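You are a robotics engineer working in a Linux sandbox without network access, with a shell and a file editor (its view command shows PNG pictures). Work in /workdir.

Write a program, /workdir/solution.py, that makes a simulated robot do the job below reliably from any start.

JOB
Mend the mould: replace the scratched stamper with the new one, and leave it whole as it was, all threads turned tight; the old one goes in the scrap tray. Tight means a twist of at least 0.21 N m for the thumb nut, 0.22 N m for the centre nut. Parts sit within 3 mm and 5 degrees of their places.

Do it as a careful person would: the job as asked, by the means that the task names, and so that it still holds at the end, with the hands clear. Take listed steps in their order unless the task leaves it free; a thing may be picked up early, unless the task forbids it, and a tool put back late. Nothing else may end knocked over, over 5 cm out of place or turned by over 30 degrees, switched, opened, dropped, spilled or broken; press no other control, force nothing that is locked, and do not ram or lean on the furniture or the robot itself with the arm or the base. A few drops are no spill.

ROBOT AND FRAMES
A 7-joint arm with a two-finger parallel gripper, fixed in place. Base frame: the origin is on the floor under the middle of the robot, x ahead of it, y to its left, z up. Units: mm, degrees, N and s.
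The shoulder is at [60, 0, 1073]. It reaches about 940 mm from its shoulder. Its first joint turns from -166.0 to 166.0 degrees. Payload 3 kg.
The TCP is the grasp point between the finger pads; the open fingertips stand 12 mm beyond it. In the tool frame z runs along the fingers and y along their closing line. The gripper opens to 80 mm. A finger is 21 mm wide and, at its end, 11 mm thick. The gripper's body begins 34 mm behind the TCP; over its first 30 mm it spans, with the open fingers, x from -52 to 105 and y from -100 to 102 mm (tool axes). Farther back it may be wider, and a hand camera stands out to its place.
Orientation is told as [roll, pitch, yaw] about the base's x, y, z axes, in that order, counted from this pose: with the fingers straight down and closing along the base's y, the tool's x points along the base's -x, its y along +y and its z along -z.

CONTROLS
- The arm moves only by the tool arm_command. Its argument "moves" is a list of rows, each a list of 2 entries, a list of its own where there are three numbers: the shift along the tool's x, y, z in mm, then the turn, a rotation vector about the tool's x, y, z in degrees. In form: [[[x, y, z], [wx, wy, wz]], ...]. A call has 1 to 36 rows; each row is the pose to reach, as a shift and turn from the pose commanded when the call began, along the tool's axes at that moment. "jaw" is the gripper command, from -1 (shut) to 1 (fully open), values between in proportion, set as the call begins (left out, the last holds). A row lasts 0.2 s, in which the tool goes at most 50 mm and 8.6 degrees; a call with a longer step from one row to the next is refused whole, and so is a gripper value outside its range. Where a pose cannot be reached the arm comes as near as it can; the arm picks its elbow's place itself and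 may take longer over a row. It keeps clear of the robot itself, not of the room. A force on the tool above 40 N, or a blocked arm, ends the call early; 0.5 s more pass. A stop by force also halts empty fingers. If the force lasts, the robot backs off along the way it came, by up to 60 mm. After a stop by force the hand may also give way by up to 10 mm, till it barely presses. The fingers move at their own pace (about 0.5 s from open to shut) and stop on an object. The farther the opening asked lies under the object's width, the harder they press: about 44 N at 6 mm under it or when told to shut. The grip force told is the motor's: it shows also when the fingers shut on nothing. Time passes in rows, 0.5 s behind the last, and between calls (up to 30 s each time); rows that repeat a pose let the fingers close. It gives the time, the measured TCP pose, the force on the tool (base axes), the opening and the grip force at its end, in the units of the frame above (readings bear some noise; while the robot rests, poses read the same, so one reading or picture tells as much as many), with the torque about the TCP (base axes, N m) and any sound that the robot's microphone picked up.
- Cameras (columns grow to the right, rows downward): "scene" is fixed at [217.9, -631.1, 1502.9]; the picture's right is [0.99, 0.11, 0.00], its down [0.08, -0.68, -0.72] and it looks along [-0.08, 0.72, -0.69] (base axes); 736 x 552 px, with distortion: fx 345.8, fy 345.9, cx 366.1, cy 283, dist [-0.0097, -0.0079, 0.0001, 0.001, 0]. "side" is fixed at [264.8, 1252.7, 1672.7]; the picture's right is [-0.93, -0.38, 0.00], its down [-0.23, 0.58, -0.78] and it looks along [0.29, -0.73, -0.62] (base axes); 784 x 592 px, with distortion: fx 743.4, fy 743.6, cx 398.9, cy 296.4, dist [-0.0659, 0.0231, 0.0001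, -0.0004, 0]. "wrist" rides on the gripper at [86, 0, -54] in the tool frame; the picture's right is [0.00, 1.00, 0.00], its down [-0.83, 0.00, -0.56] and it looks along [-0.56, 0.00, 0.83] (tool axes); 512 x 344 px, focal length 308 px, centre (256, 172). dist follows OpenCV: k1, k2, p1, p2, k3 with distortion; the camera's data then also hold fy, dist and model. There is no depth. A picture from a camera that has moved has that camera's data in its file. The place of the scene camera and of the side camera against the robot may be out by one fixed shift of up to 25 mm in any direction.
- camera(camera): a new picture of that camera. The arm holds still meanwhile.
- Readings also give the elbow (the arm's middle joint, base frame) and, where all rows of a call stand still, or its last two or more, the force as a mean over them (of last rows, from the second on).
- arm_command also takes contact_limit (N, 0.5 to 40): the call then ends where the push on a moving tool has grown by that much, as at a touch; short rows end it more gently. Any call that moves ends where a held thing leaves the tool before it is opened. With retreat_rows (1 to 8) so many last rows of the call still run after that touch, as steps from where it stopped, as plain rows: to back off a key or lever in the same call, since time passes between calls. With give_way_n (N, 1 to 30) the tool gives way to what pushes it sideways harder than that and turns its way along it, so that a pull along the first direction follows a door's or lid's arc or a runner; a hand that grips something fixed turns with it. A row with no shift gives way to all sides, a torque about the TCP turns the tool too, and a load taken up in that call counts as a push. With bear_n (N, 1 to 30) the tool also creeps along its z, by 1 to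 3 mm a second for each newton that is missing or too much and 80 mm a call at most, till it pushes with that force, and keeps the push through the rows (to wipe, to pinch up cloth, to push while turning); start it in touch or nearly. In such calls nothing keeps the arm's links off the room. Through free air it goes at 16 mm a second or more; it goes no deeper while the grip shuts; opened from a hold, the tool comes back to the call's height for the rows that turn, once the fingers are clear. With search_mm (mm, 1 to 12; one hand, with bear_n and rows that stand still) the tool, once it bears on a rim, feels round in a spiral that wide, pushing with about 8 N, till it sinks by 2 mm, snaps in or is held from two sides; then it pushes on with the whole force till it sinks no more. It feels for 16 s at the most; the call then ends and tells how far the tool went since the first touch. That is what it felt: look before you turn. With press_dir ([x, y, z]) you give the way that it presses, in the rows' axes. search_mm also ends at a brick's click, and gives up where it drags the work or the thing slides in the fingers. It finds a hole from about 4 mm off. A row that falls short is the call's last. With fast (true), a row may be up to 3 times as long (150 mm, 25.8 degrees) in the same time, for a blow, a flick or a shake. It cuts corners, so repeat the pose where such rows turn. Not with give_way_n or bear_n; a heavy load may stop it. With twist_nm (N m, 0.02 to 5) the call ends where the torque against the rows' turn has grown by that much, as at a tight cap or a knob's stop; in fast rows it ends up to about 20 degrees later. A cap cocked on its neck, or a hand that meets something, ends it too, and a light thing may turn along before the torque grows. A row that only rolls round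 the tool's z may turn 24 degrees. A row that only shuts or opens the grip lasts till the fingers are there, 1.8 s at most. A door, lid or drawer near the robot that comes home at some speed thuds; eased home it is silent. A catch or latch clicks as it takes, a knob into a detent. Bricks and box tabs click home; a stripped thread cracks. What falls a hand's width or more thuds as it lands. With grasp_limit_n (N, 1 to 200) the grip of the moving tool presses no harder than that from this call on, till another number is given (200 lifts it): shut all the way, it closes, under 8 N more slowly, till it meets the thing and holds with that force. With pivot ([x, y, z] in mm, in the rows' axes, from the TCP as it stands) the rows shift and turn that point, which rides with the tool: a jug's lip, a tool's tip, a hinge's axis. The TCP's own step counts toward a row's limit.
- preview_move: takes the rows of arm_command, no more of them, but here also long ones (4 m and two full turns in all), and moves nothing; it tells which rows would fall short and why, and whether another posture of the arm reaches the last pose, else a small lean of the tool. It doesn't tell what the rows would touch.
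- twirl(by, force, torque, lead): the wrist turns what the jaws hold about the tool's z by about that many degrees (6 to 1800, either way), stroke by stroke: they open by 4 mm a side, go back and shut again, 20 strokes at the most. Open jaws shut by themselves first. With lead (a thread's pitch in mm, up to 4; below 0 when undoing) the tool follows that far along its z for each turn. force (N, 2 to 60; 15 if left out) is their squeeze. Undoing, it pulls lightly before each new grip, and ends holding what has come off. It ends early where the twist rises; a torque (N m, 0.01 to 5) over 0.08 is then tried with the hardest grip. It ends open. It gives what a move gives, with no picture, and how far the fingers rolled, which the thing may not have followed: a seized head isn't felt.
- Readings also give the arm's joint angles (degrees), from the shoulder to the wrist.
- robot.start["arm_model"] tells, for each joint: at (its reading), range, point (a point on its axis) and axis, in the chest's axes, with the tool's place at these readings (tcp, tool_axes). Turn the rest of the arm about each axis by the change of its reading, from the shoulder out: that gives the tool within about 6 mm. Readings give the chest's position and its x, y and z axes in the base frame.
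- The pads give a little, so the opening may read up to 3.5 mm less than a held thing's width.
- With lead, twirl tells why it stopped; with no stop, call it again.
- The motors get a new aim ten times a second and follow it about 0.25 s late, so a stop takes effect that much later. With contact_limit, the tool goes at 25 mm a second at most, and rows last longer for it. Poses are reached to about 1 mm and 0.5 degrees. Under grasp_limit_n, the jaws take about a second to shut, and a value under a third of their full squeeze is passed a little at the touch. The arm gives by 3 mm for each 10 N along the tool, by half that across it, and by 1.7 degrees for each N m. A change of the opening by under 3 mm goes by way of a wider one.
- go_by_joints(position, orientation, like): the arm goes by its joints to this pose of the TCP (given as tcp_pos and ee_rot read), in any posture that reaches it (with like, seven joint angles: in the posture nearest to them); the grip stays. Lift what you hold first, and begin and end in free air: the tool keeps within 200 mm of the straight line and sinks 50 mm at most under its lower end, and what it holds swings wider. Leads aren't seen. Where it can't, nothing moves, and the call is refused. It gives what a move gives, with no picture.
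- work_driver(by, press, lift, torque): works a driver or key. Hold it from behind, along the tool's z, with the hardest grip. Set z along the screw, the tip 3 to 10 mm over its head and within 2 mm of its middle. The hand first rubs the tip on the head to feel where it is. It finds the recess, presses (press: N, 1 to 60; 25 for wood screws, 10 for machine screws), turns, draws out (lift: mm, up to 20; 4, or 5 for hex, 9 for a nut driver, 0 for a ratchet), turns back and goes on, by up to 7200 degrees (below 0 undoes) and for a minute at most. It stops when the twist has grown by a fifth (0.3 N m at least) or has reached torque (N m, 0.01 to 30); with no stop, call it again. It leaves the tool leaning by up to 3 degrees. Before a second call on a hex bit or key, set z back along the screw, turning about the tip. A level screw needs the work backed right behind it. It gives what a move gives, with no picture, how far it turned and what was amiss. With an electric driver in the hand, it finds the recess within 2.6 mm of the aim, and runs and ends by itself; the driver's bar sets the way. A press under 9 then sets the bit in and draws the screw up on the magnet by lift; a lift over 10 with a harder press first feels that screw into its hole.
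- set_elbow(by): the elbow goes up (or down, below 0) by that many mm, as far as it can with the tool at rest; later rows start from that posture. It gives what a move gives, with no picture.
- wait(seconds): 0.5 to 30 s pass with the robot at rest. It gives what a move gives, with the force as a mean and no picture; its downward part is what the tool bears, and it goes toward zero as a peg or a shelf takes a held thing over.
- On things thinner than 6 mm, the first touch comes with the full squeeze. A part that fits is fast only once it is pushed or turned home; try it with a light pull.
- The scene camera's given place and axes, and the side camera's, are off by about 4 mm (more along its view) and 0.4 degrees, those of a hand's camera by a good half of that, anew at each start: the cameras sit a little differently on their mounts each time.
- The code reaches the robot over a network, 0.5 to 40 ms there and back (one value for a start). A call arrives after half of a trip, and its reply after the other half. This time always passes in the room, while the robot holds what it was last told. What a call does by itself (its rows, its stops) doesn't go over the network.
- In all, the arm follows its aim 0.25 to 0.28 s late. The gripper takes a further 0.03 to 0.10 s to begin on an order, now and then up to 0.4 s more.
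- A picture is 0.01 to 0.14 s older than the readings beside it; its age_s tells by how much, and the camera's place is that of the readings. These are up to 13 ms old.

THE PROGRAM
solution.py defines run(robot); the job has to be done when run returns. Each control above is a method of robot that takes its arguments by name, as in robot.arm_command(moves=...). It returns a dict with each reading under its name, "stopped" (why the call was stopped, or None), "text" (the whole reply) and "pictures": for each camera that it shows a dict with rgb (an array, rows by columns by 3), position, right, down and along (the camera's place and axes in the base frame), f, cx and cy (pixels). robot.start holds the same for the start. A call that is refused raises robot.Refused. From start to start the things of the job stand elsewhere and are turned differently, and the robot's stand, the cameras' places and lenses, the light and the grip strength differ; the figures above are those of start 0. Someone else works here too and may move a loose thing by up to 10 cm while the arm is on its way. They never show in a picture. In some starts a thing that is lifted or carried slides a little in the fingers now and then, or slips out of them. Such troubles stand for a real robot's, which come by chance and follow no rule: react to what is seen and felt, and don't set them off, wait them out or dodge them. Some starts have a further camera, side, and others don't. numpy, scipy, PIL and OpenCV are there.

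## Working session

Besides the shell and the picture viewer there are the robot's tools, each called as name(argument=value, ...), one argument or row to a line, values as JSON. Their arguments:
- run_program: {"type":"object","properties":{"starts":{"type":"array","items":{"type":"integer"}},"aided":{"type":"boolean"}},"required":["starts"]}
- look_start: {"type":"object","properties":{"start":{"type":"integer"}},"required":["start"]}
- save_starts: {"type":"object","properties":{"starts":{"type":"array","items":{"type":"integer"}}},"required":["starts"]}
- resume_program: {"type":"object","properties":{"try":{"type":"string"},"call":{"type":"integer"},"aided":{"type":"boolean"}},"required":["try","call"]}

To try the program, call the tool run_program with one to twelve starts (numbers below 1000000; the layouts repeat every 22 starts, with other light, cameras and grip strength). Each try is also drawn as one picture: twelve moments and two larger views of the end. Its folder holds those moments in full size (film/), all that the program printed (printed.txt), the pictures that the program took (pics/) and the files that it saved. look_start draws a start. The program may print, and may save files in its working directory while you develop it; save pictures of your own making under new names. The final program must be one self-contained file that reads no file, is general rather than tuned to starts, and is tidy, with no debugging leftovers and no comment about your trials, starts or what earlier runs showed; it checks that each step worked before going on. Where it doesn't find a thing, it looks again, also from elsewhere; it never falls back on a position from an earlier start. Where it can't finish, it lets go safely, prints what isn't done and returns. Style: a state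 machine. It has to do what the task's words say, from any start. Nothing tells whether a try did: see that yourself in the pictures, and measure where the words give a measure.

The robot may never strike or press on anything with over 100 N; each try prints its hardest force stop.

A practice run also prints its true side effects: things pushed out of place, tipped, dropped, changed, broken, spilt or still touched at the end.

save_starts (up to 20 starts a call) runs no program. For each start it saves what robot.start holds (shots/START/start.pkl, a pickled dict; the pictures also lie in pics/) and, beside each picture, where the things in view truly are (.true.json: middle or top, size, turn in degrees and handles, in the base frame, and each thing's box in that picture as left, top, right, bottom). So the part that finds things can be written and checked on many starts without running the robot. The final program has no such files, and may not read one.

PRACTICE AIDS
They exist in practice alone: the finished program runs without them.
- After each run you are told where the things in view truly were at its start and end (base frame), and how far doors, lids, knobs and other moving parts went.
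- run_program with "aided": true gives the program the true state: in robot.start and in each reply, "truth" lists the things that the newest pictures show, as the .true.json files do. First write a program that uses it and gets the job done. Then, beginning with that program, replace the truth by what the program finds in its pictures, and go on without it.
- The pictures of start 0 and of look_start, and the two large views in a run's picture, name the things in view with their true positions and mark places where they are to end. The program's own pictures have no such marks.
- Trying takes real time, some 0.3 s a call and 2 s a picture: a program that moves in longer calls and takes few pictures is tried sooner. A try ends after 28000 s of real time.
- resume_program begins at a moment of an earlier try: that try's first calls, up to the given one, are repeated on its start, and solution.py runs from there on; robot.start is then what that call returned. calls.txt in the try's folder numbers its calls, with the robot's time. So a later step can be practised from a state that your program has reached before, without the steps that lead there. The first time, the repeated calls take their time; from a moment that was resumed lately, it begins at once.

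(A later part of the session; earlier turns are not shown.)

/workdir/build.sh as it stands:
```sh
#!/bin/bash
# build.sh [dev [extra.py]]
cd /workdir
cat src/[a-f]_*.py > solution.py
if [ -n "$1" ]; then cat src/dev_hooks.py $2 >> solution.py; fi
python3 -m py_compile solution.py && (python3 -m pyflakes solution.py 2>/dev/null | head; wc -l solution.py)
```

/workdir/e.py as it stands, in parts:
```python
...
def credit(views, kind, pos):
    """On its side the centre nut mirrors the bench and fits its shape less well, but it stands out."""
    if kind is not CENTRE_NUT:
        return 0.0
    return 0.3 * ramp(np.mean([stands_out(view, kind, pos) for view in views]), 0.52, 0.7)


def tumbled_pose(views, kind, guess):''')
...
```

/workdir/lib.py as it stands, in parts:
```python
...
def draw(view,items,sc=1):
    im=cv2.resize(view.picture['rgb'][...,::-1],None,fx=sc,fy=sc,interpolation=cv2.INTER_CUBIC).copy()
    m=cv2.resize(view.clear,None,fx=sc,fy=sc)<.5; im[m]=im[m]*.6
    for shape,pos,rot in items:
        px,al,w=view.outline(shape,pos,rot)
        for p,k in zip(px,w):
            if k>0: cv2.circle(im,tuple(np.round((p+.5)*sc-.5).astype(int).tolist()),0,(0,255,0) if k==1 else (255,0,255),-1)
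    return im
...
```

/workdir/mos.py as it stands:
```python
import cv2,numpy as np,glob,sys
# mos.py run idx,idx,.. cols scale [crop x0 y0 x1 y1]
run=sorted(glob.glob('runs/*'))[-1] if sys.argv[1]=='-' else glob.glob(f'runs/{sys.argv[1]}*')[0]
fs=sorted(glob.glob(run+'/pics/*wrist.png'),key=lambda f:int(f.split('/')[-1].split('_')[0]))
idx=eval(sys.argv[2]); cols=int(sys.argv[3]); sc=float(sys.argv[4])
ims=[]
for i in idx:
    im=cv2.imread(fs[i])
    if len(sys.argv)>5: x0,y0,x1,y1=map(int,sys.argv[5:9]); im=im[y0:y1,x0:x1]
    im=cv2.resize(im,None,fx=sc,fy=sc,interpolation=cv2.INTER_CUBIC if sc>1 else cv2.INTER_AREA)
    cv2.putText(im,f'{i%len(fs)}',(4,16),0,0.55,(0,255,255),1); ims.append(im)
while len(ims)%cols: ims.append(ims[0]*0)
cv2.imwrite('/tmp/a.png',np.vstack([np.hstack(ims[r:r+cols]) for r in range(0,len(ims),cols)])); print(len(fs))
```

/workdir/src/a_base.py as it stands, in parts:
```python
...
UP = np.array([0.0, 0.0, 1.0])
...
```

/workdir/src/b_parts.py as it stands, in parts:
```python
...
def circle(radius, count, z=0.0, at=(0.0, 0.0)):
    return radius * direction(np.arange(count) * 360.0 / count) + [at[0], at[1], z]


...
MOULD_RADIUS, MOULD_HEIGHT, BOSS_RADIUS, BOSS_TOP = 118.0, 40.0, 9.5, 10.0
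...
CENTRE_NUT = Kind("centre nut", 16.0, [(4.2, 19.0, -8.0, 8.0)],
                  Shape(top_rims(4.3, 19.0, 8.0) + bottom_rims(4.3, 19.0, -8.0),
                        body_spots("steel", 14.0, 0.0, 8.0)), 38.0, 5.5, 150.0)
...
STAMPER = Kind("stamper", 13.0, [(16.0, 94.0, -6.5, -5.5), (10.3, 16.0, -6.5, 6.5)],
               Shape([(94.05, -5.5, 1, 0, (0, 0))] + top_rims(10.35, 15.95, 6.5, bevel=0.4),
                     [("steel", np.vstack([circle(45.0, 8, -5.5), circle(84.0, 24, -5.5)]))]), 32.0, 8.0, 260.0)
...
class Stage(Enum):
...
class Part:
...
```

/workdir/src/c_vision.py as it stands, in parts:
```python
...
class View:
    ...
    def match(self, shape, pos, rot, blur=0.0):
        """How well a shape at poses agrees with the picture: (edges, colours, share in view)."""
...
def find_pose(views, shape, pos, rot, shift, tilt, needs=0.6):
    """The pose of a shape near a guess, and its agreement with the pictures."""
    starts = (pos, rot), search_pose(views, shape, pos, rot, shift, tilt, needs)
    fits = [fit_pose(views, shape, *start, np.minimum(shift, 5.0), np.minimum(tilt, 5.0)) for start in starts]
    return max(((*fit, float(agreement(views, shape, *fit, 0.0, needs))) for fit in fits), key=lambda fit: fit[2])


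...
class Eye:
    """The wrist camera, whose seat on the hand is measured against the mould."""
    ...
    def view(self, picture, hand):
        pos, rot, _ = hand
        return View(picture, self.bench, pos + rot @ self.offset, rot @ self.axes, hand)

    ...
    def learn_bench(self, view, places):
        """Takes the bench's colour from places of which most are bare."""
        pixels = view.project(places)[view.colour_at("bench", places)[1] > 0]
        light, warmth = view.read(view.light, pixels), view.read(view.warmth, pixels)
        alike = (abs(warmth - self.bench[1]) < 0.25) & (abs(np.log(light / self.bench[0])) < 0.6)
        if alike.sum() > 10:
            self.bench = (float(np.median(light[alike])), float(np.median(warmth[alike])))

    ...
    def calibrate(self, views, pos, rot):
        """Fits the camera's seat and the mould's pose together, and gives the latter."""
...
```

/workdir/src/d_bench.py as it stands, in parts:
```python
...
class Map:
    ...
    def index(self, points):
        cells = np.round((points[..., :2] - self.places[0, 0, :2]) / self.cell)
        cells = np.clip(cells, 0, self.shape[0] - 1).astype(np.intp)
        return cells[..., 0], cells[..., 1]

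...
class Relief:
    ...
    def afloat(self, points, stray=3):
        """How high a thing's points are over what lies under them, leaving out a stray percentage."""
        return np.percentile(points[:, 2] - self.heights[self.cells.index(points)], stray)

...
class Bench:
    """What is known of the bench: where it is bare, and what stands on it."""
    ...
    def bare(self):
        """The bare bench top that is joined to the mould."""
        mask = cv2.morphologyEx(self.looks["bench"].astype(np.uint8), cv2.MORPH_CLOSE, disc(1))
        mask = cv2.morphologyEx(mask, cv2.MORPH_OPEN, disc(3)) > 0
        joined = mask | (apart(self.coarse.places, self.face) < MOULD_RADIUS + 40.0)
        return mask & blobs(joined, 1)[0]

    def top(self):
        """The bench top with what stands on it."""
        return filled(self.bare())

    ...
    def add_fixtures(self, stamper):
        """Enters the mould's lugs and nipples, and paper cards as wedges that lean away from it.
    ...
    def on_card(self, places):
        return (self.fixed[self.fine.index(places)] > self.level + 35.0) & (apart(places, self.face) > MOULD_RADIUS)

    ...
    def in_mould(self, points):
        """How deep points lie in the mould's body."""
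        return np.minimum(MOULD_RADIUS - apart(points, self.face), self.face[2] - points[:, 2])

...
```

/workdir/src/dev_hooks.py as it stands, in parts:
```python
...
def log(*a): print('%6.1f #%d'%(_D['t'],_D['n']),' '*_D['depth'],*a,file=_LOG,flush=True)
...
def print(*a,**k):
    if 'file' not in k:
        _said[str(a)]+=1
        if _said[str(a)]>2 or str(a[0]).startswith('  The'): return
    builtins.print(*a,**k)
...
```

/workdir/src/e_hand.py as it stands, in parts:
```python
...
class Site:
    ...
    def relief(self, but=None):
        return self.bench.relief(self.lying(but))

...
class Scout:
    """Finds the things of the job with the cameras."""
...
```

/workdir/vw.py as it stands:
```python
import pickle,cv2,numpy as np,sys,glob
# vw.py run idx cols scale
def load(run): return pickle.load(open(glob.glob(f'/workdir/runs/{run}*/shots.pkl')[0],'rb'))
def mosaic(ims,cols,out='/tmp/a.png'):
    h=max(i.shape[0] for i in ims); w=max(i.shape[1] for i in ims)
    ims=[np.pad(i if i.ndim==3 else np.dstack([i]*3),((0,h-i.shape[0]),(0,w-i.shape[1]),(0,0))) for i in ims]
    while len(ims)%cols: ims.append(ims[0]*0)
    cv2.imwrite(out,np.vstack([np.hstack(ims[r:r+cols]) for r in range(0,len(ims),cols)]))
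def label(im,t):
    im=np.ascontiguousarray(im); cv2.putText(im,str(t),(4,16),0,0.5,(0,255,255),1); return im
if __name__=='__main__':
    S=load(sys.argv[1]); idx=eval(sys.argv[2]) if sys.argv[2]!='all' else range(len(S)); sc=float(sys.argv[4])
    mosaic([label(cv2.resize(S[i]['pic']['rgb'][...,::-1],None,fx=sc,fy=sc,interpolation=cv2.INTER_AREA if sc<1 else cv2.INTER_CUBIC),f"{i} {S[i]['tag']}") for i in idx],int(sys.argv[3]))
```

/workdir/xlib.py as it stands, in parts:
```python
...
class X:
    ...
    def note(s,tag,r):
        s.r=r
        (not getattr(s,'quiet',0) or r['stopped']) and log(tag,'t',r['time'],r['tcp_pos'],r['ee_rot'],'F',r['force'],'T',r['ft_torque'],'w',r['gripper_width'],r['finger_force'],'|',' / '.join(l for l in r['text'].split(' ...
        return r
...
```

View /tmp/a.png

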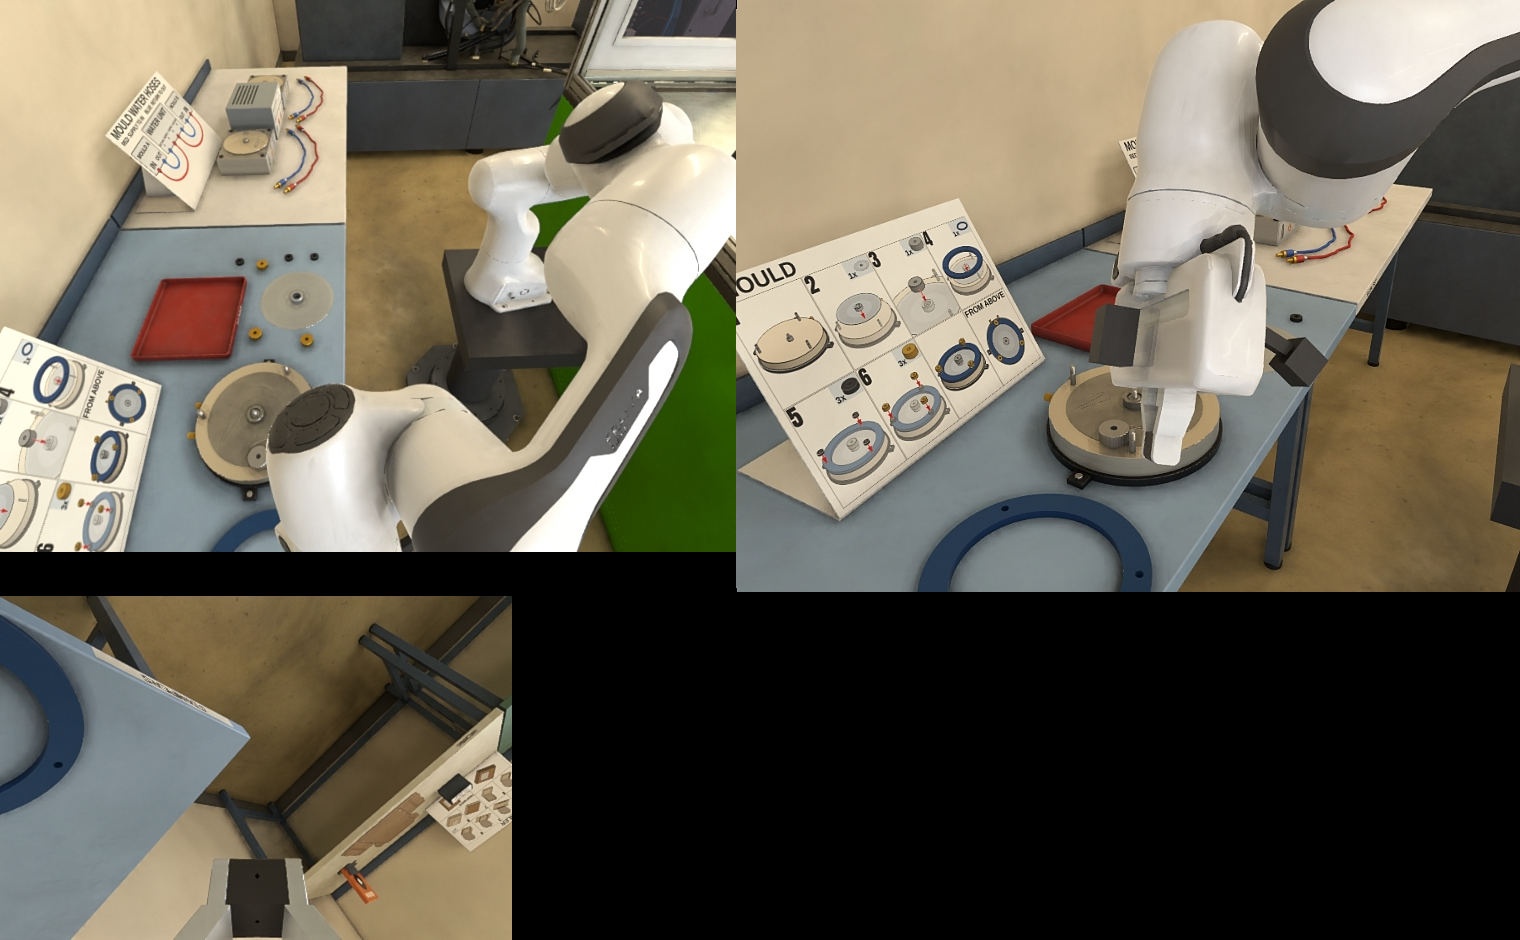

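View /workdir/runs/034_start100/film.png

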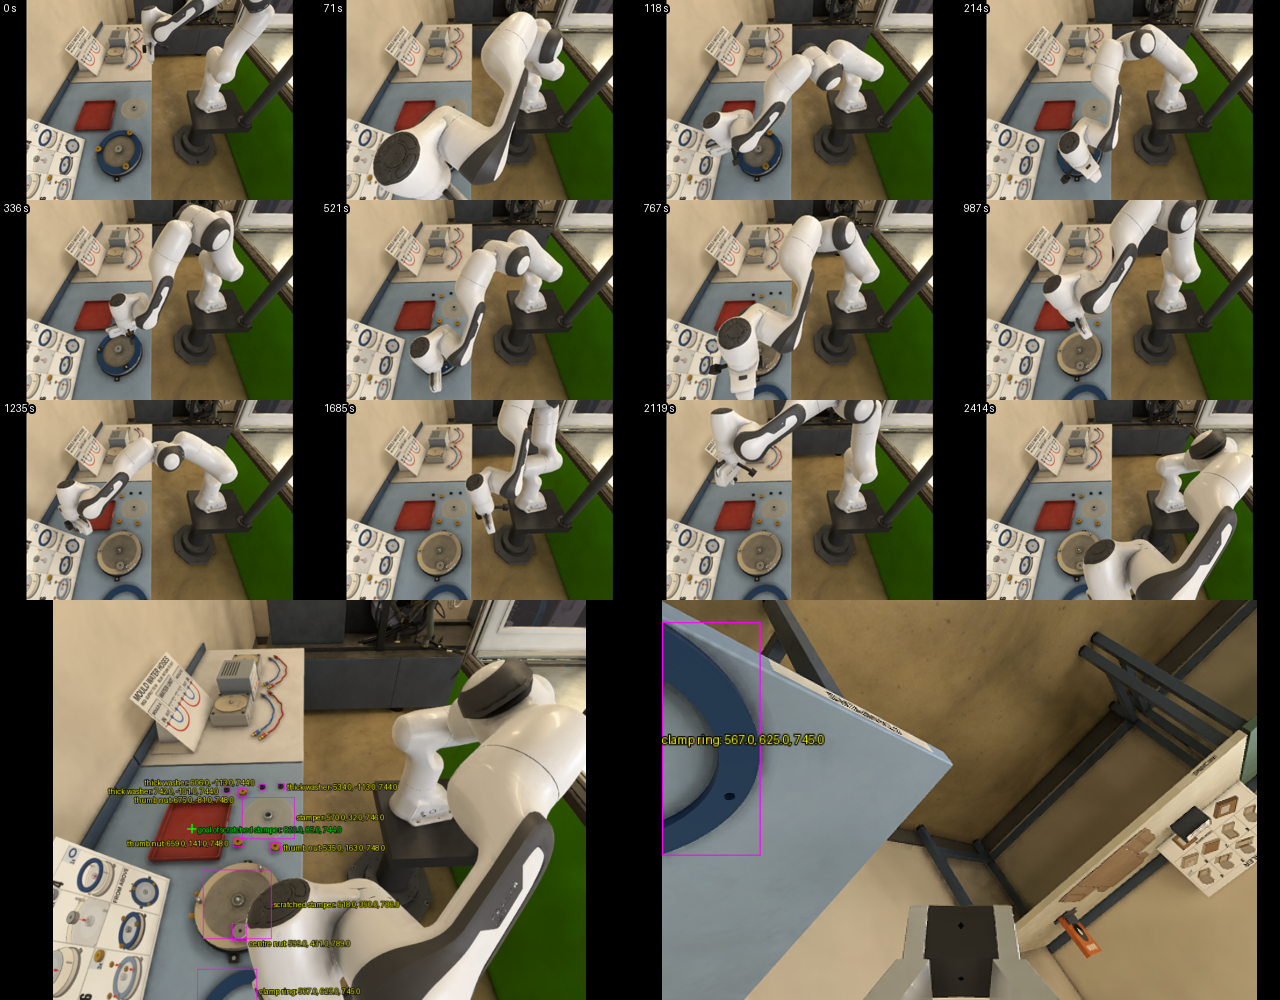

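```bash
cd /workdir; cat > t18.py <<'E'
from lib import *
import json
def load_run(run):
    fs=sorted(glob.glob(f'/workdir/runs/{run}/pics/*wrist.png'),key=lambda f:int(f.split('/')[-1].split('_')[0]))
    def pic(i):
        j=json.load(open(fs[i][:-4]+'.json')); j['rgb']=cv2.imread(fs[i])[...,::-1].copy(); return j
    return pic,len(fs)
if __name__=='__main__':
    pic,n=load_run('033_start100')
    p=pic(34); print({k:v for k,v in p.items() if k!='rgb'})
E
python t18.py; cat src/dev_hooks.py
```

```text
{'position': [585.6, 374.2, 951.6], 'right': [-0.9787, 0.2052, 0.0035], 'down': [0.1859, 0.8791, 0.4387], 'along': [0.0869, 0.4301, -0.8986], 'f': 307.9, 'cx': 256.0, 'cy': 172.0, 'age_s': 0.026}

# ---- development hooks
import pickle, time, traceback, json, os
np.set_printoptions(precision=1,suppress=True,linewidth=220)
_LOG=open('log.txt','w'); _D={'t':0,'truth':[],'n':0,'shots':[],'depth':0}
def log(*a): print('%6.1f #%d'%(_D['t'],_D['n']),' '*_D['depth'],*a,file=_LOG,flush=True)
_SKIP=("stops so far",'time','tcp_pos','ee_rot','force:','ft_torque','gripper_width','finger_force','joint angles','elbow','chest','joints allow','mean force')
_NAMES={'thumb nut':('thumb nut',),'washer':('thick washer',),'centre nut':('centre nut',),'stamper':('stamper','scratched stamper'),'clamp ring':('clamp ring',)}
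def _true(kind,pos):
    T=[t for t in _D['truth'] if t['name'] in _NAMES[kind.name]]
    if not T: return ''
    t=min(T,key=lambda t:norm(np.array(t['centre'])-pos)); return f"ERR {pos-np.array(t['centre'])-(.5*UP if kind is STAMPER else 0)} true tilt {t['tilt']} yaw {t['yaw']}"
class _Spy:
    def __init__(s,r): s._r=r; s.start=r.start; s.Refused=r.Refused; _D['truth']=r.start.get('truth',[])
    def __getattr__(s,name):
        def call(**kw):
            try: r=getattr(s._r,name)(**kw)
            except s.Refused as e: log('REFUSED',e); raise
            _D['n']+=1; _D['t']=r.get('time',_D['t'])
            if name=='camera': _D['truth']=r.get('truth',[])
            else:
                extra=' / '.join(l for l in r['text'].split('\n') if l.strip() and not l.startswith(_SKIP))
                extra=extra.replace("the force on the tool changed by as much as was asked; the commanded pose now lies on the row's line, as far along as the tool got",'CONTACT').replace('; the commanded pose is now the measured one','')
                o={k:v for k,v in kw.items() if k not in('moves','press_dir')}
                log('.',len(kw.get('moves',[])),np.array(kw['moves'][-1]).ravel() if 'moves' in kw else name,o or '','->',r['tcp_pos'],r['ee_rot'],'F',r.get('mean force',r['force']),'m'*('mean force' in r),'T',r['ft_torque'],'w',r['gripper_width'],r['finger_force'],extra)
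            return r
        return call
def _fmt(a):
    if isinstance(a,Part): return a.name
    if isinstance(a,(float,int,str,bool,Strokes,np.bool_)) or a is None: return str(round(a,2) if isinstance(a,float) else a)
    if isinstance(a,np.ndarray): return str(a) if a.shape==(3,) else ('yaw%.0f/%.0f'%(tool_yaw(a),tilt_of(a)) if a.shape==(3,3) else '..')
    if isinstance(a,(tuple,list)) and len(a)<4: return '('+' '.join(map(_fmt,a))+')'
    return '_'
def _trace(cls,names,after=None):
    for name in names.split():
        def mk(f,name):
            def g(self,*a,**k):
                log('>',name,*map(_fmt,a)); _D['depth']+=1
                try: r=f(self,*a,**k)
                except Exception as e:
                    if not getattr(e,'seen',0): log('!!',name,type(e).__name__,e); e.seen=1
                    raise
                finally: _D['depth']-=1
                x=after(self,name,a,r) if after else ''
                if x or r is not None: log('<',name,*([] if name in('examine','locate') else [_fmt(r)]),x or '')
                return r
            return g
        setattr(cls,name,mk(getattr(cls,name),name))
def _after(self,name,a,r):
    if name=='examine': return r and f'True {r.pos} tilt {np.degrees(np.arccos(np.clip(r.rot[2,2],-1,1))):.1f} score {r.score:.2f} flat {r.flat} {_true(a[0].kind,r.pos)}' or 'False'
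    if name=='locate': p=a[0]; return f'{p.pos} tilt {np.degrees(np.arccos(np.clip(p.rot[2,2],-1,1))):.1f} yaw {angle_of(p.rot[:,0]):.1f} flat {p.flat} {_true(p.kind,p.pos)}'
    if name=='is_seated': return _true(a[0].kind,a[0].seat)
    if name=='measure_load':
        L=self.site.load; p,R=self.site.load_pose(); return f'{L.part.name} in hand {L.pos} tilt {tilt_of(R):.1f} yaw {angle_of(R[:,0]):.1f} {_true(L.part.kind,p)}'
    if name=='find_mould': return f'eye {self.site.eye.offset} bench {self.site.eye.bench} yaw {angle_of(r[1][:,0]):.2f} '+_true(CENTRE_NUT,r[0]+21*UP)
    if name=='find_tray': return str(self.site.bench.tray)
_trace(Scout,'find_mould survey find_tray locate examine is_seated is_bare guesses',_after)
_trace(Handler,'choose_grasp rough_grasp drag_out take lift draw_up ease slide_down measure_load lower let_go choose_spot park_load park fetch hover feel_for_hole slip_on',_after)
_trace(Spanner,'plan unscrew comes_off start_thread run_down tighten')
_trace(Job,'free_hand '+' '.join(s.name.lower() for s in State if s is not State.DONE))
_fp=find_pose
def find_pose(views,shape,pos,rot,*a,**k):
    r=_fp(views,shape,pos,rot,*a,**k); log('fit',r[0]-pos,'tilt %.1f'%tilt_of(r[1]),'score %.2f'%r[2]); return r
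_shoot=Eye.shoot
def _shoot2(self):
    v=_shoot(self); _D['shots'].append(dict(n=_D['n'],tag=str(_D['n']),p=v.hand[0],R=v.hand[1],w=v.hand[2],pic={k:x for k,x in v.picture.items() if k!='rgb'},truth=_D['truth'],eye=(self.offset,self.axes,self.bench)))
    pickle.dump(_D['shots'],open('meta.pkl','wb')); log('shot',len(_D['shots'])-1); return v
Eye.shoot=_shoot2
def _map(job):
    b=job.site.bench
    if not b: return
    h=job.site.relief().heights[b.fine.index(b.coarse.places)]-b.level
    im=np.zeros(h.shape+(3,),np.uint8); im[b.steepness>0]=60; im[b.top()]+=30; im[b.bare()]=(200,150,110); im[b.looks['red']]=(0,0,160); im[h>.5]=np.stack([np.clip(255-h,0,255),np.clip(120+h*2,0,255),np.clip(h*4,0,255)],-1)[h>.5]
    for c,r in job.handler.kept_free: im[abs(apart(b.coarse.places,c)-r)<3]=255
    for r in WORK_RANGE+(797,): im[abs(apart(b.coarse.places,SHOULDER)-r)<2]=(0,255,255)
    cv2.imwrite(f"map{_D['n']}.png",im)
for _n in ('lift_ring','fit_new_stamper'):
    def _mk(f):
        def g(self): _map(self); return f(self)
        return g
    setattr(Job,_n,_mk(getattr(Job,_n)))
import builtins
_said=Counter()
def print(*a,**k):
    if 'file' not in k:
        _said[str(a)]+=1
        if _said[str(a)]>2 or str(a[0]).startswith('  The'): return
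    builtins.print(*a,**k)
def run(robot):
    job=Job(_Spy(robot)); _D['job']=job
    try: DEV(job) if 'DEV' in globals() else job.run()
    except Exception: log(traceback.format_exc()); print(traceback.format_exc()[-200:])
    _map(job); log('cpu',round(time.process_time()),'MB',__import__('resource').getrusage(0).ru_maxrss>>10)
```

```bash
cd /workdir; cat > t19.py <<'E'
from t18 import *
pic,n=load_run('033_start100')
p0=pic(0)
class A: pass
arm=A(); 
AX=np.array([[0,1,0],[-0.83,0,-0.56],[-0.56,0,0.83]]).T; AX=Rotation.from_matrix(AX).as_matrix(); OFF=np.array([86,0,-54.])
eye=Eye.__new__(Eye); eye.bench=(120.,-.11); eye.offset=OFF.copy(); eye.axes=AX.copy()
def hand(p,w):
    R=Rotation.from_matrix(np.array([p[k] for k in('right','down','along')]).T).as_matrix()@AX.T
    return (np.array(p['position'])-R@OFF,R,w)
def V(i,w=12.): p=pic(i); return eye.view(p,hand(p,w))
face=np.array([618.,350.,780.])
eye.learn_bench(V(1,80),face+circle(MOULD_RADIUS+55,90,-40)); print(eye.bench)
face,rot=eye.calibrate([V(i,80) for i in range(1,9)],face,np.eye(3)); print(face,eye.offset)
if __name__=='__main__':
  g=np.array([599,431,789.])
  for ids in ((34,35),(45,46),(33,),(44,)):
    vs=[V(i) for i in ids]; t=time.time()
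    pos,r,s=tumbled_pose(vs,CENTRE_NUT,g); print(ids,pos,r[:,2],round(s,2),credit(vs,CENTRE_NUT,pos),[np.round(v.match(CENTRE_NUT.shape,pos,r),2) for v in vs],round(time.time()-t,1))
    p2,r2,s2=find_pose(vs,CENTRE_NUT.shape,g,np.eye(3),(4,4,0),(0,0,0)); print('  flat',p2,round(s2,2),[np.round(v.match(CENTRE_NUT.shape,p2,r2),2) for v in vs])
    if len(ids)==2: cv2.imwrite(f'/tmp/b{ids[0]}.png',np.hstack([draw(v,[(CENTRE_NUT.shape,pos,r)],1.5) for v in vs]))
  cv2.imwrite('/tmp/a.png',np.vstack([cv2.imread('/tmp/b34.png'),cv2.imread('/tmp/b45.png')]))
E
python t19.py
```

```text
(124.47723388671875, -0.12156105041503906)
[617.56 349.91 779.58] [ 85.99  -0.55 -52.76]
(34, 35) [597.37 429.91 791.78] [-0.07 -0.08  0.99] 0.8 0.0 [array([0.67, 1.  , 1.  ]), array([0.7, 1. , 1. ])] 13.4
  flat [597.88 429.45 789.  ] 0.72 [array([0.52, 1.  , 1.  ]), array([0.73, 1.  , 1.  ])]
(45, 46) [597.72 430.26 787.59] [-0.02 -0.04  1.  ] 0.84 0.0 [array([0.78, 1.  , 1.  ]), array([0.8, 1. , 1. ])] 1.0
  flat [598.14 430.02 789.  ] 0.77 [array([0.68, 1.  , 1.  ]), array([0.72, 1.  , 1.  ])]
(33,) [601.53 430.06 782.54] [-0.19 -0.08  0.98] 0.9 0.0 [array([0.86, 1.  , 1.  ])] 0.5
  flat [598.07 429.54 789.  ] 0.83 [array([0.78, 1.  , 1.  ])]
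(44,) [599.65 431.84 793.63] [-0.08 -0.05  1.  ] 0.82 0.0 [array([0.76, 1.  , 1.  ])] 0.5
  flat [598.03 430.01 789.  ] 0.81 [array([0.75, 1.  , 1.  ])]
```

View /tmp/a.png

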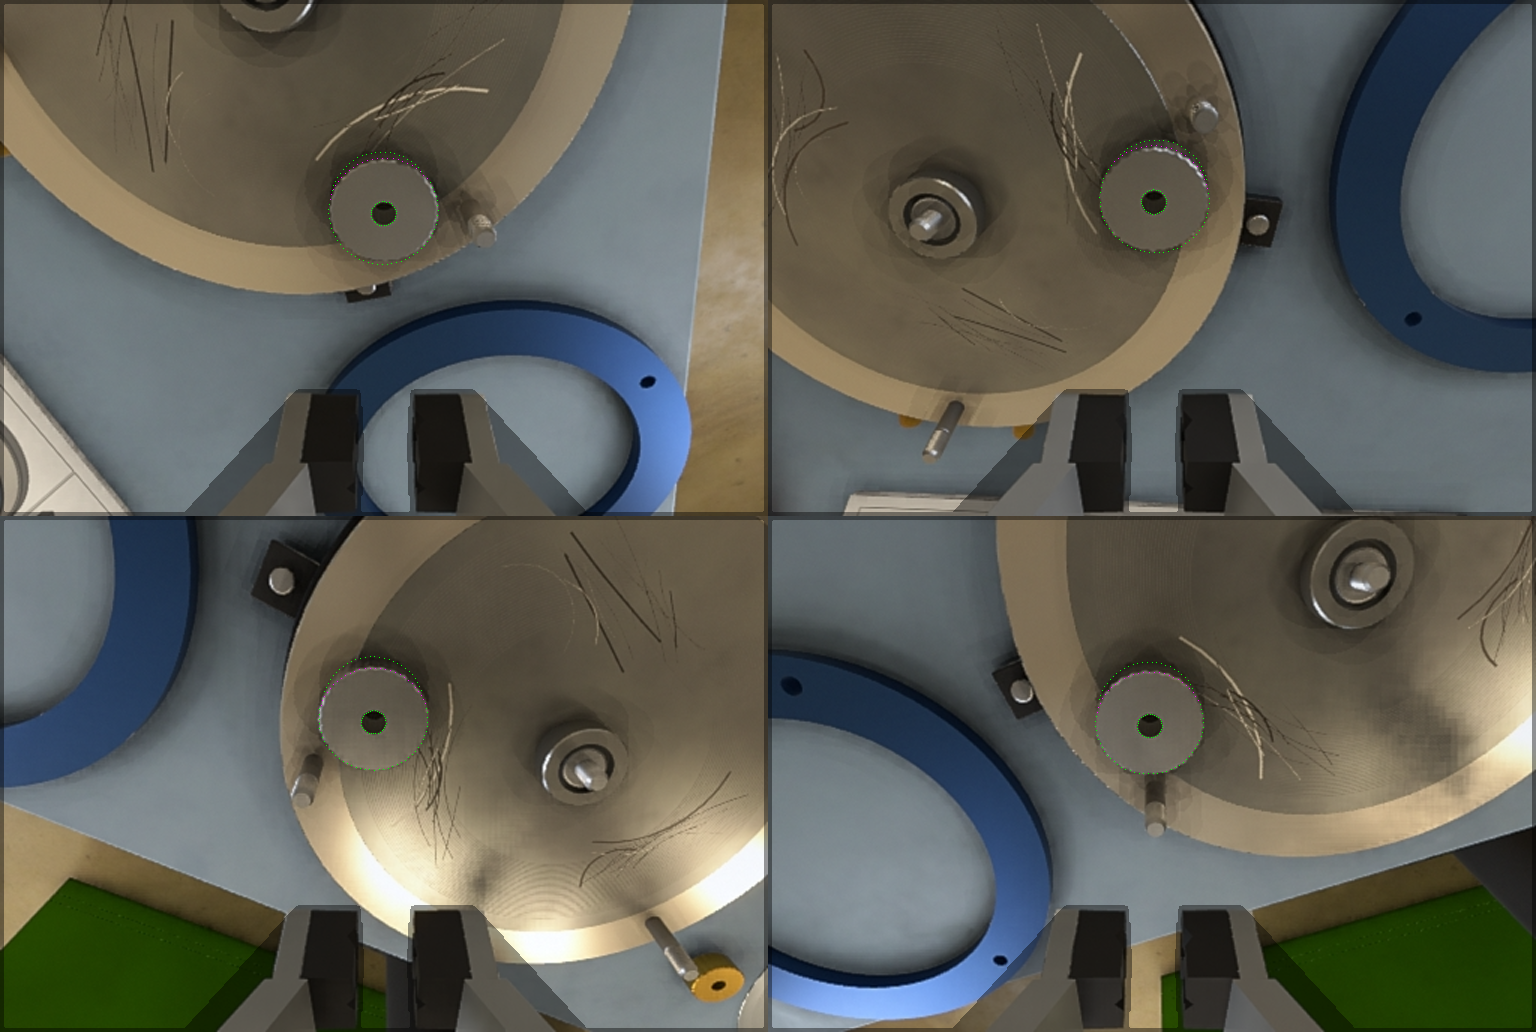

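```bash
cd /workdir; cat > t20.py <<'E'
from t19 import *
bench=Bench(face,rot)
for i in range(1,12): bench.note(V(i,80))
new=Part('new',STAMPER,face+6.5*UP,np.array([570,32,746.5]),np.eye(3),Stage.PARKED)
old=Part('old',STAMPER,face+6.5*UP,face+6.5*UP,np.eye(3))
bench.add_fixtures(new)
rel=bench.relief([new,old])
g=np.array([598,430,789.]); hull=g+CENTRE_NUT.hull
print(rel.afloat(hull),rel.afloat(hull,40),bench.in_mould(hull).max(),bench.on_card(g))
b=bench; h=rel.heights[b.fine.index(b.coarse.places)]-b.level
im=np.zeros(h.shape+(3,),np.uint8); im[b.steepness>0]=60; im[b.top()]+=30; im[b.bare()]=(200,150,110); im[b.looks['red']]=(0,0,160); im[h>.5]=np.stack([np.clip(255-h,0,255),np.clip(120+h*2,0,255),np.clip(h*4,0,255)],-1)[h>.5]
im2=im.copy(); im2[b.looks['paper']]=255
cv2.circle(im,tuple(int(k) for k in b.coarse.index(g))[::-1],5,(0,0,0),1)
cv2.imwrite('/tmp/a.png',cv2.resize(np.hstack([im,im2]),None,fx=2,fy=2,interpolation=0))
E
python t20.py; python mos.py 033_start100 "list(range(8,16))" 4 0.75 >/dev/null && cp /tmp/a.png /tmp/c.png; python t20.py >/dev/null
```

```text
(124.47723388671875, -0.12156105041503906)
[617.56 349.91 779.58] [ 85.99  -0.55 -52.76]
0.4207763671875 5.754109700520871 -1.4207954584998106 False
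```

View /tmp/a.png

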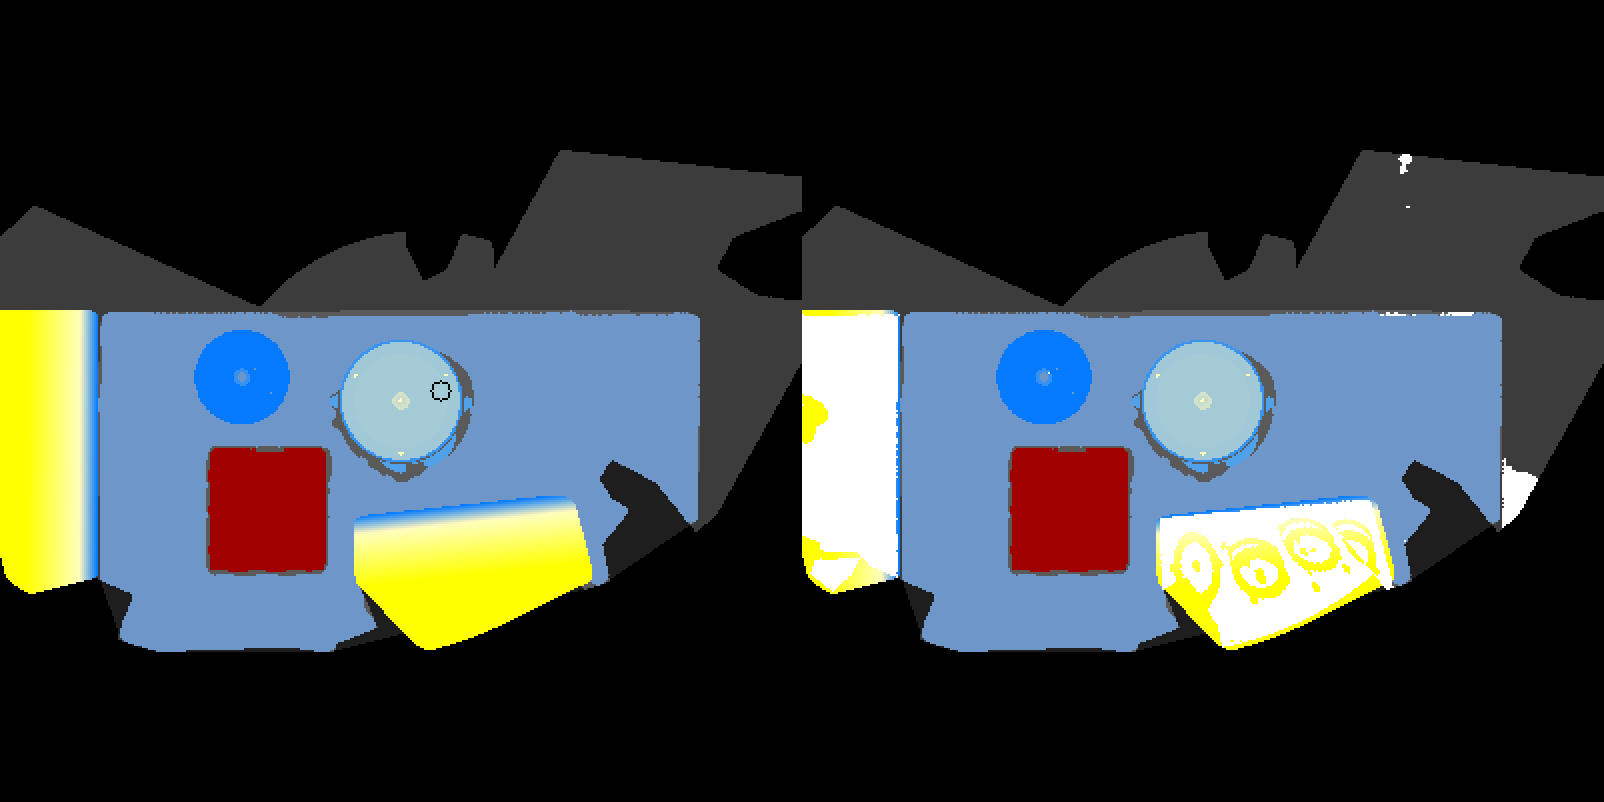

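View /tmp/c.png

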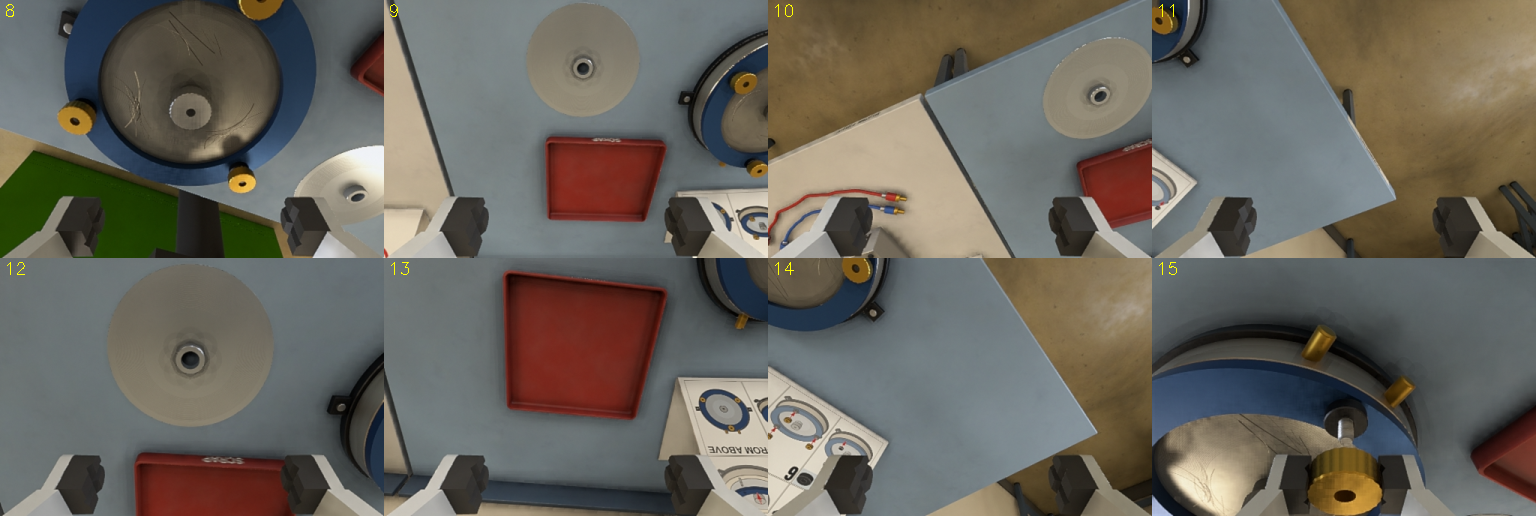

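```bash
cd /workdir; cat > dev7.py <<'E'

LONGEST_JOB=800.
_cl=Scout.can_lie
def _cl2(self,relief,kind,hull):
    b=self.site.bench; r=_cl(self,relief,kind,hull)
    log('can_lie',r,hull.mean(0),'afloat %.1f %.1f in_mould %.1f'%(relief.afloat(hull),relief.afloat(hull,40),b.in_mould(hull).max()),b.on_card(hull.mean(0)),[(p.name,p.pos) for p in self.site.parts]); return r
Scout.can_lie=_cl2
E
./build.sh dev dev7.py
```

```text
2264 solution.py
```

run_program(
  starts=[100],
  aided=true,
)

```text
start 100: the program ran to its end; ended at 886 s after 479 calls; force stops 0; side effects: none; picture: runs/035_start100/film.png
truly, at the start (base frame, mm): stamper middle [570.0, 32.0, 746.0], turned -88.0 degrees; clamp ring middle [618.0, 350.0, 786.0], turned -90.0 degrees; thick washer middle [722.0, 350.0, 795.0], turned -90.0 degrees; thick washer middle [566.0, 440.0, 795.0], turned -90.0 degrees; thick washer middle [566.0, 260.0, 795.0], turned -90.0 degrees; thumb nut middle [722.0, 350.0, 807.0], turned -90.0 degrees; thumb nut middle [566.0, 440.0, 807.0], turned -90.0 degrees; thumb nut middle [566.0, 260.0, 807.0], turned -90.0 degrees; centre nut middle [618.0, 350.0, 801.0], turned -90.0 degrees; scratched stamper middle [618.0, 350.0, 786.0], turned -90.0 degrees; scrap tray top [820.0, 85.0, 744.0], turned -90.0 degrees
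truly, at the end (base frame, mm): stamper middle [618.0, 350.0, 786.0], turned -88.0 degrees; clamp ring middle [565.0, 630.0, 745.0], turned 0.0 degrees; thick washer middle [751.0, -98.0, 744.0], turned -90.0 degrees; thick washer middle [551.0, -118.0, 744.0], turned -144.0 degrees; thick washer middle [619.0, -118.0, 744.0], turned -90.0 degrees; thumb nut middle [659.0, 143.0, 748.0], turned 64.0 degrees; thumb nut middle [507.0, 170.0, 748.0], turned 141.0 degrees; thumb nut middle [679.0, -82.0, 748.0], turned 138.0 degrees; centre nut middle [618.0, 350.0, 801.0], turned 83.0 degrees; scratched stamper middle [819.0, 81.0, 750.0], turned -105.0 degrees; scrap tray top [820.0, 85.0, 744.0], turned -90.0 degrees; leaflet middle [924.0, 481.0, 873.0], turned -85.0 degrees; scrap tray middle [820.0, 85.0, 751.0], turned -90.0 degrees
UNSCREW_CENTRE_NUT: the part has slipped out of the fingers
Not done from SCREW_ON_CENTRE_NUT on: the job is taking too long.
```

```bash
cd /workdir; ./build.sh; d=$(ls -d runs/* | tail -1); echo $d; grep -v '^ *[0-9.]* #[0-9]* *\. ' $d/log.txt | awk '/unscrew_centre_nut/{f=1} f' | cut -c1-420 | head -90
```

```text
2164 solution.py
runs/035_start100
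 555.9 #295  > unscrew_centre_nut
 555.9 #295   > unscrew centre nut
 555.9 #295    > plan centre nut
 555.9 #295    < plan Strokes(lean=0.0, least=np.float64(-95.0), most=np.float64(185.0)) 
 630.1 #335    > comes_off
 631.2 #336    < comes_off False 
 642.1 #342    > comes_off
 643.3 #343    < comes_off False 
 654.0 #349    > comes_off
 656.8 #350    < comes_off True 
 656.8 #350    > lift centre nut
 656.8 #350     > draw_up
 658.0 #351     < draw_up True 
 658.0 #351     > measure_load
 658.0 #352      shot 32
 658.0 #352      fit [-0.4 -0.1  0.2] tilt 0.0 score 0.86
 658.0 #352     < measure_load _ centre nut in hand [-0.5 -0.1  5.8] tilt 0.0 yaw 0.0 ERR [-1.1  1.2 -1.1] true tilt 0 yaw -8.0
 658.0 #352   > park_load
 658.0 #352    > choose_spot centre nut
 658.0 #352    < choose_spot [546.2 614.4 738.9] 
 661.8 #353    !! park_load Dropped the part has slipped out of the fingers
 661.8 #353  > free_hand
 665.9 #355  > unscrew_centre_nut
 665.9 #355   > locate centre nut
 670.2 #357    shot 33
 670.2 #357    > guesses centre nut _
 670.2 #357    < guesses ([605.7 393.3 787.9] [422.7 630.3 746.9] [629.7 258.3 787.9]) 
 670.2 #357    > examine centre nut [605.7 393.3 787.9] 41.17
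 672.7 #359     shot 34
 675.7 #361     shot 35
 675.7 #361     fit [0.6 1.8 0.7] tilt 0.9 score 0.83
 675.7 #361     can_lie True [606.3 395.1 788.6] afloat 0.5 6.0 in_mould -1.4 False [('thumb nut 1', array([658.2, 142.4, 746.9])), ('thumb nut 2', array([506.2, 170.5, 746.9])), ('thumb nut 3', array([678.2, -81.7, 746.9])), ('washer 1', array([750.2, -97.6, 742.9])), ('washer 2', array([ 550.3, -117.7,  742.9])), ('washer 3', array([ 618.2, -117.6,  742.9])), ('clamp ring', array([566.2, 630.4, 743.9])), ('centre n
 675.7 #361     fit [0.2 0.1 0. ] tilt 0.0 score 0.83
 675.7 #361    < examine True [606.5 395.2 787.9] tilt 0.0 score 0.83 flat True ERR [ 0.5  0.2 -1.1] true tilt 0 yaw -34.0
 675.7 #361   < locate [606.5 395.2 787.9] tilt 0.0 yaw 0.1 flat True ERR [ 0.5  0.2 -1.1] true tilt 0 yaw -34.0
 675.7 #361   > park centre nut
 675.7 #361    > choose_spot centre nut
 675.7 #361    < choose_spot [558.2 606.4 738.9] 
 675.7 #361    > choose_grasp centre nut [558.2 606.4 746.9] ..
 675.7 #361    < choose_grasp ([606.5 395.2 793.4] yaw60/0 50.0) 
 675.7 #361    > take centre nut [606.5 395.2 793.4] yaw60/0 50.0
 686.0 #366     > lift centre nut
 686.0 #366      > draw_up
 687.8 #367      < draw_up True 
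 687.8 #367      > measure_load
 687.8 #368       shot 36
 687.8 #368       fit [-0.3 -0.1 -0.3] tilt 0.0 score 0.85
 687.8 #368      < measure_load _ centre nut in hand [-0.4 -0.1  5.3] tilt 0.1 yaw 0.1 ERR [ 0.5 -0.4 -1.2] true tilt 0 yaw -34.0
 687.8 #368    > park_load None
 687.8 #368     > choose_spot centre nut
 687.8 #368     < choose_spot [558.2 606.4 738.9] 
 692.4 #370     > measure_load
 692.4 #371      shot 37
 692.4 #371      fit [-0.1 -0.   0. ] tilt 0.0 score 0.78
 692.4 #371      fit [-0. -0.  0.] tilt 0.1 score 0.78
 692.4 #371     < measure_load _ centre nut in hand [-0.5 -0.1  5.3] tilt 0.0 yaw 0.1 ERR [ 0.2 -0.5  0.6] true tilt 0 yaw -34.0
 692.4 #371     > is_bare _ [558.2 606.4 738.9] centre nut
 692.4 #371     < is_bare True 
 692.4 #371     > lower [557.9 606.  752.2] yaw60/0
 696.9 #373     < lower True 
 696.9 #373     > let_go
 699.8 #375  < unscrew_centre_nut _ 
 699.8 #375  > scrap_old_stamper
 699.8 #375   > find_tray
 705.3 #378    shot 38
 705.3 #378   < find_tray None (array([820.2,  82.4, 738.9]), 0.0, array([224., 234.]))
 705.3 #378   > fetch scratched stamper [820.2  82.4 749.4] ..
 705.3 #378    > choose_grasp scratched stamper [820.2  82.4 749.4] .. _
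 705.3 #378    < choose_grasp ([618.2 350.4 793.4] yaw45/0 44.0) 
 705.3 #378    > take scratched stamper [618.2 350.4 793.4] yaw45/0 44.0
 715.7 #384     > lift scratched stamper
 715.7 #384      > draw_up
 719.3 #385      < draw_up True 
 719.3 #385      > measure_load
 719.3 #386       shot 39
 719.3 #386       fit [-0.1 -0.1  0.5] tilt 0.0 score 0.87
 719.3 #386      < measure_load _ scratched stamper in hand [-0.2 -0.1  8.8] tilt 0.0 yaw 0.0 ERR [-0.6 -0.5 -3.4] true tilt 0 yaw -90.0
 723.8 #387   > measure_load
 723.8 #388    shot 40
 723.8 #388    fit [-0.1  0.   0.1] tilt 0.0 score 0.85
 723.8 #388   < measure_load _ scratched stamper in hand [-0.3 -0.1  8.8] tilt 0.0 yaw -15.0 ERR [-0.7 -0.5 -3. ] true tilt 0 yaw -105.0
 723.8 #388   > lower [819.8  82.3 758.2] yaw30/0
 728.8 #390   < lower True 
 728.8 #390   > let_go
 731.5 #392   > find_tray
 734.1 #394    shot 41
 734.1 #394   < find_tray None (array([819.2,  82.4, 738.9]), 90.0, array([234., 224.]))
 734.1 #394   > locate scratched stamper
 736.1 #396    shot 42
 736.1 #396    fit [-1.3 -3.7  0. ] tilt 0.0 score 0.97
```

```bash
cd /workdir; cmp solution.py final_v1.py && echo same; python mos.py 033_start100 "list(range(238,262))" 6 0.55
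```

```text
same
343
```

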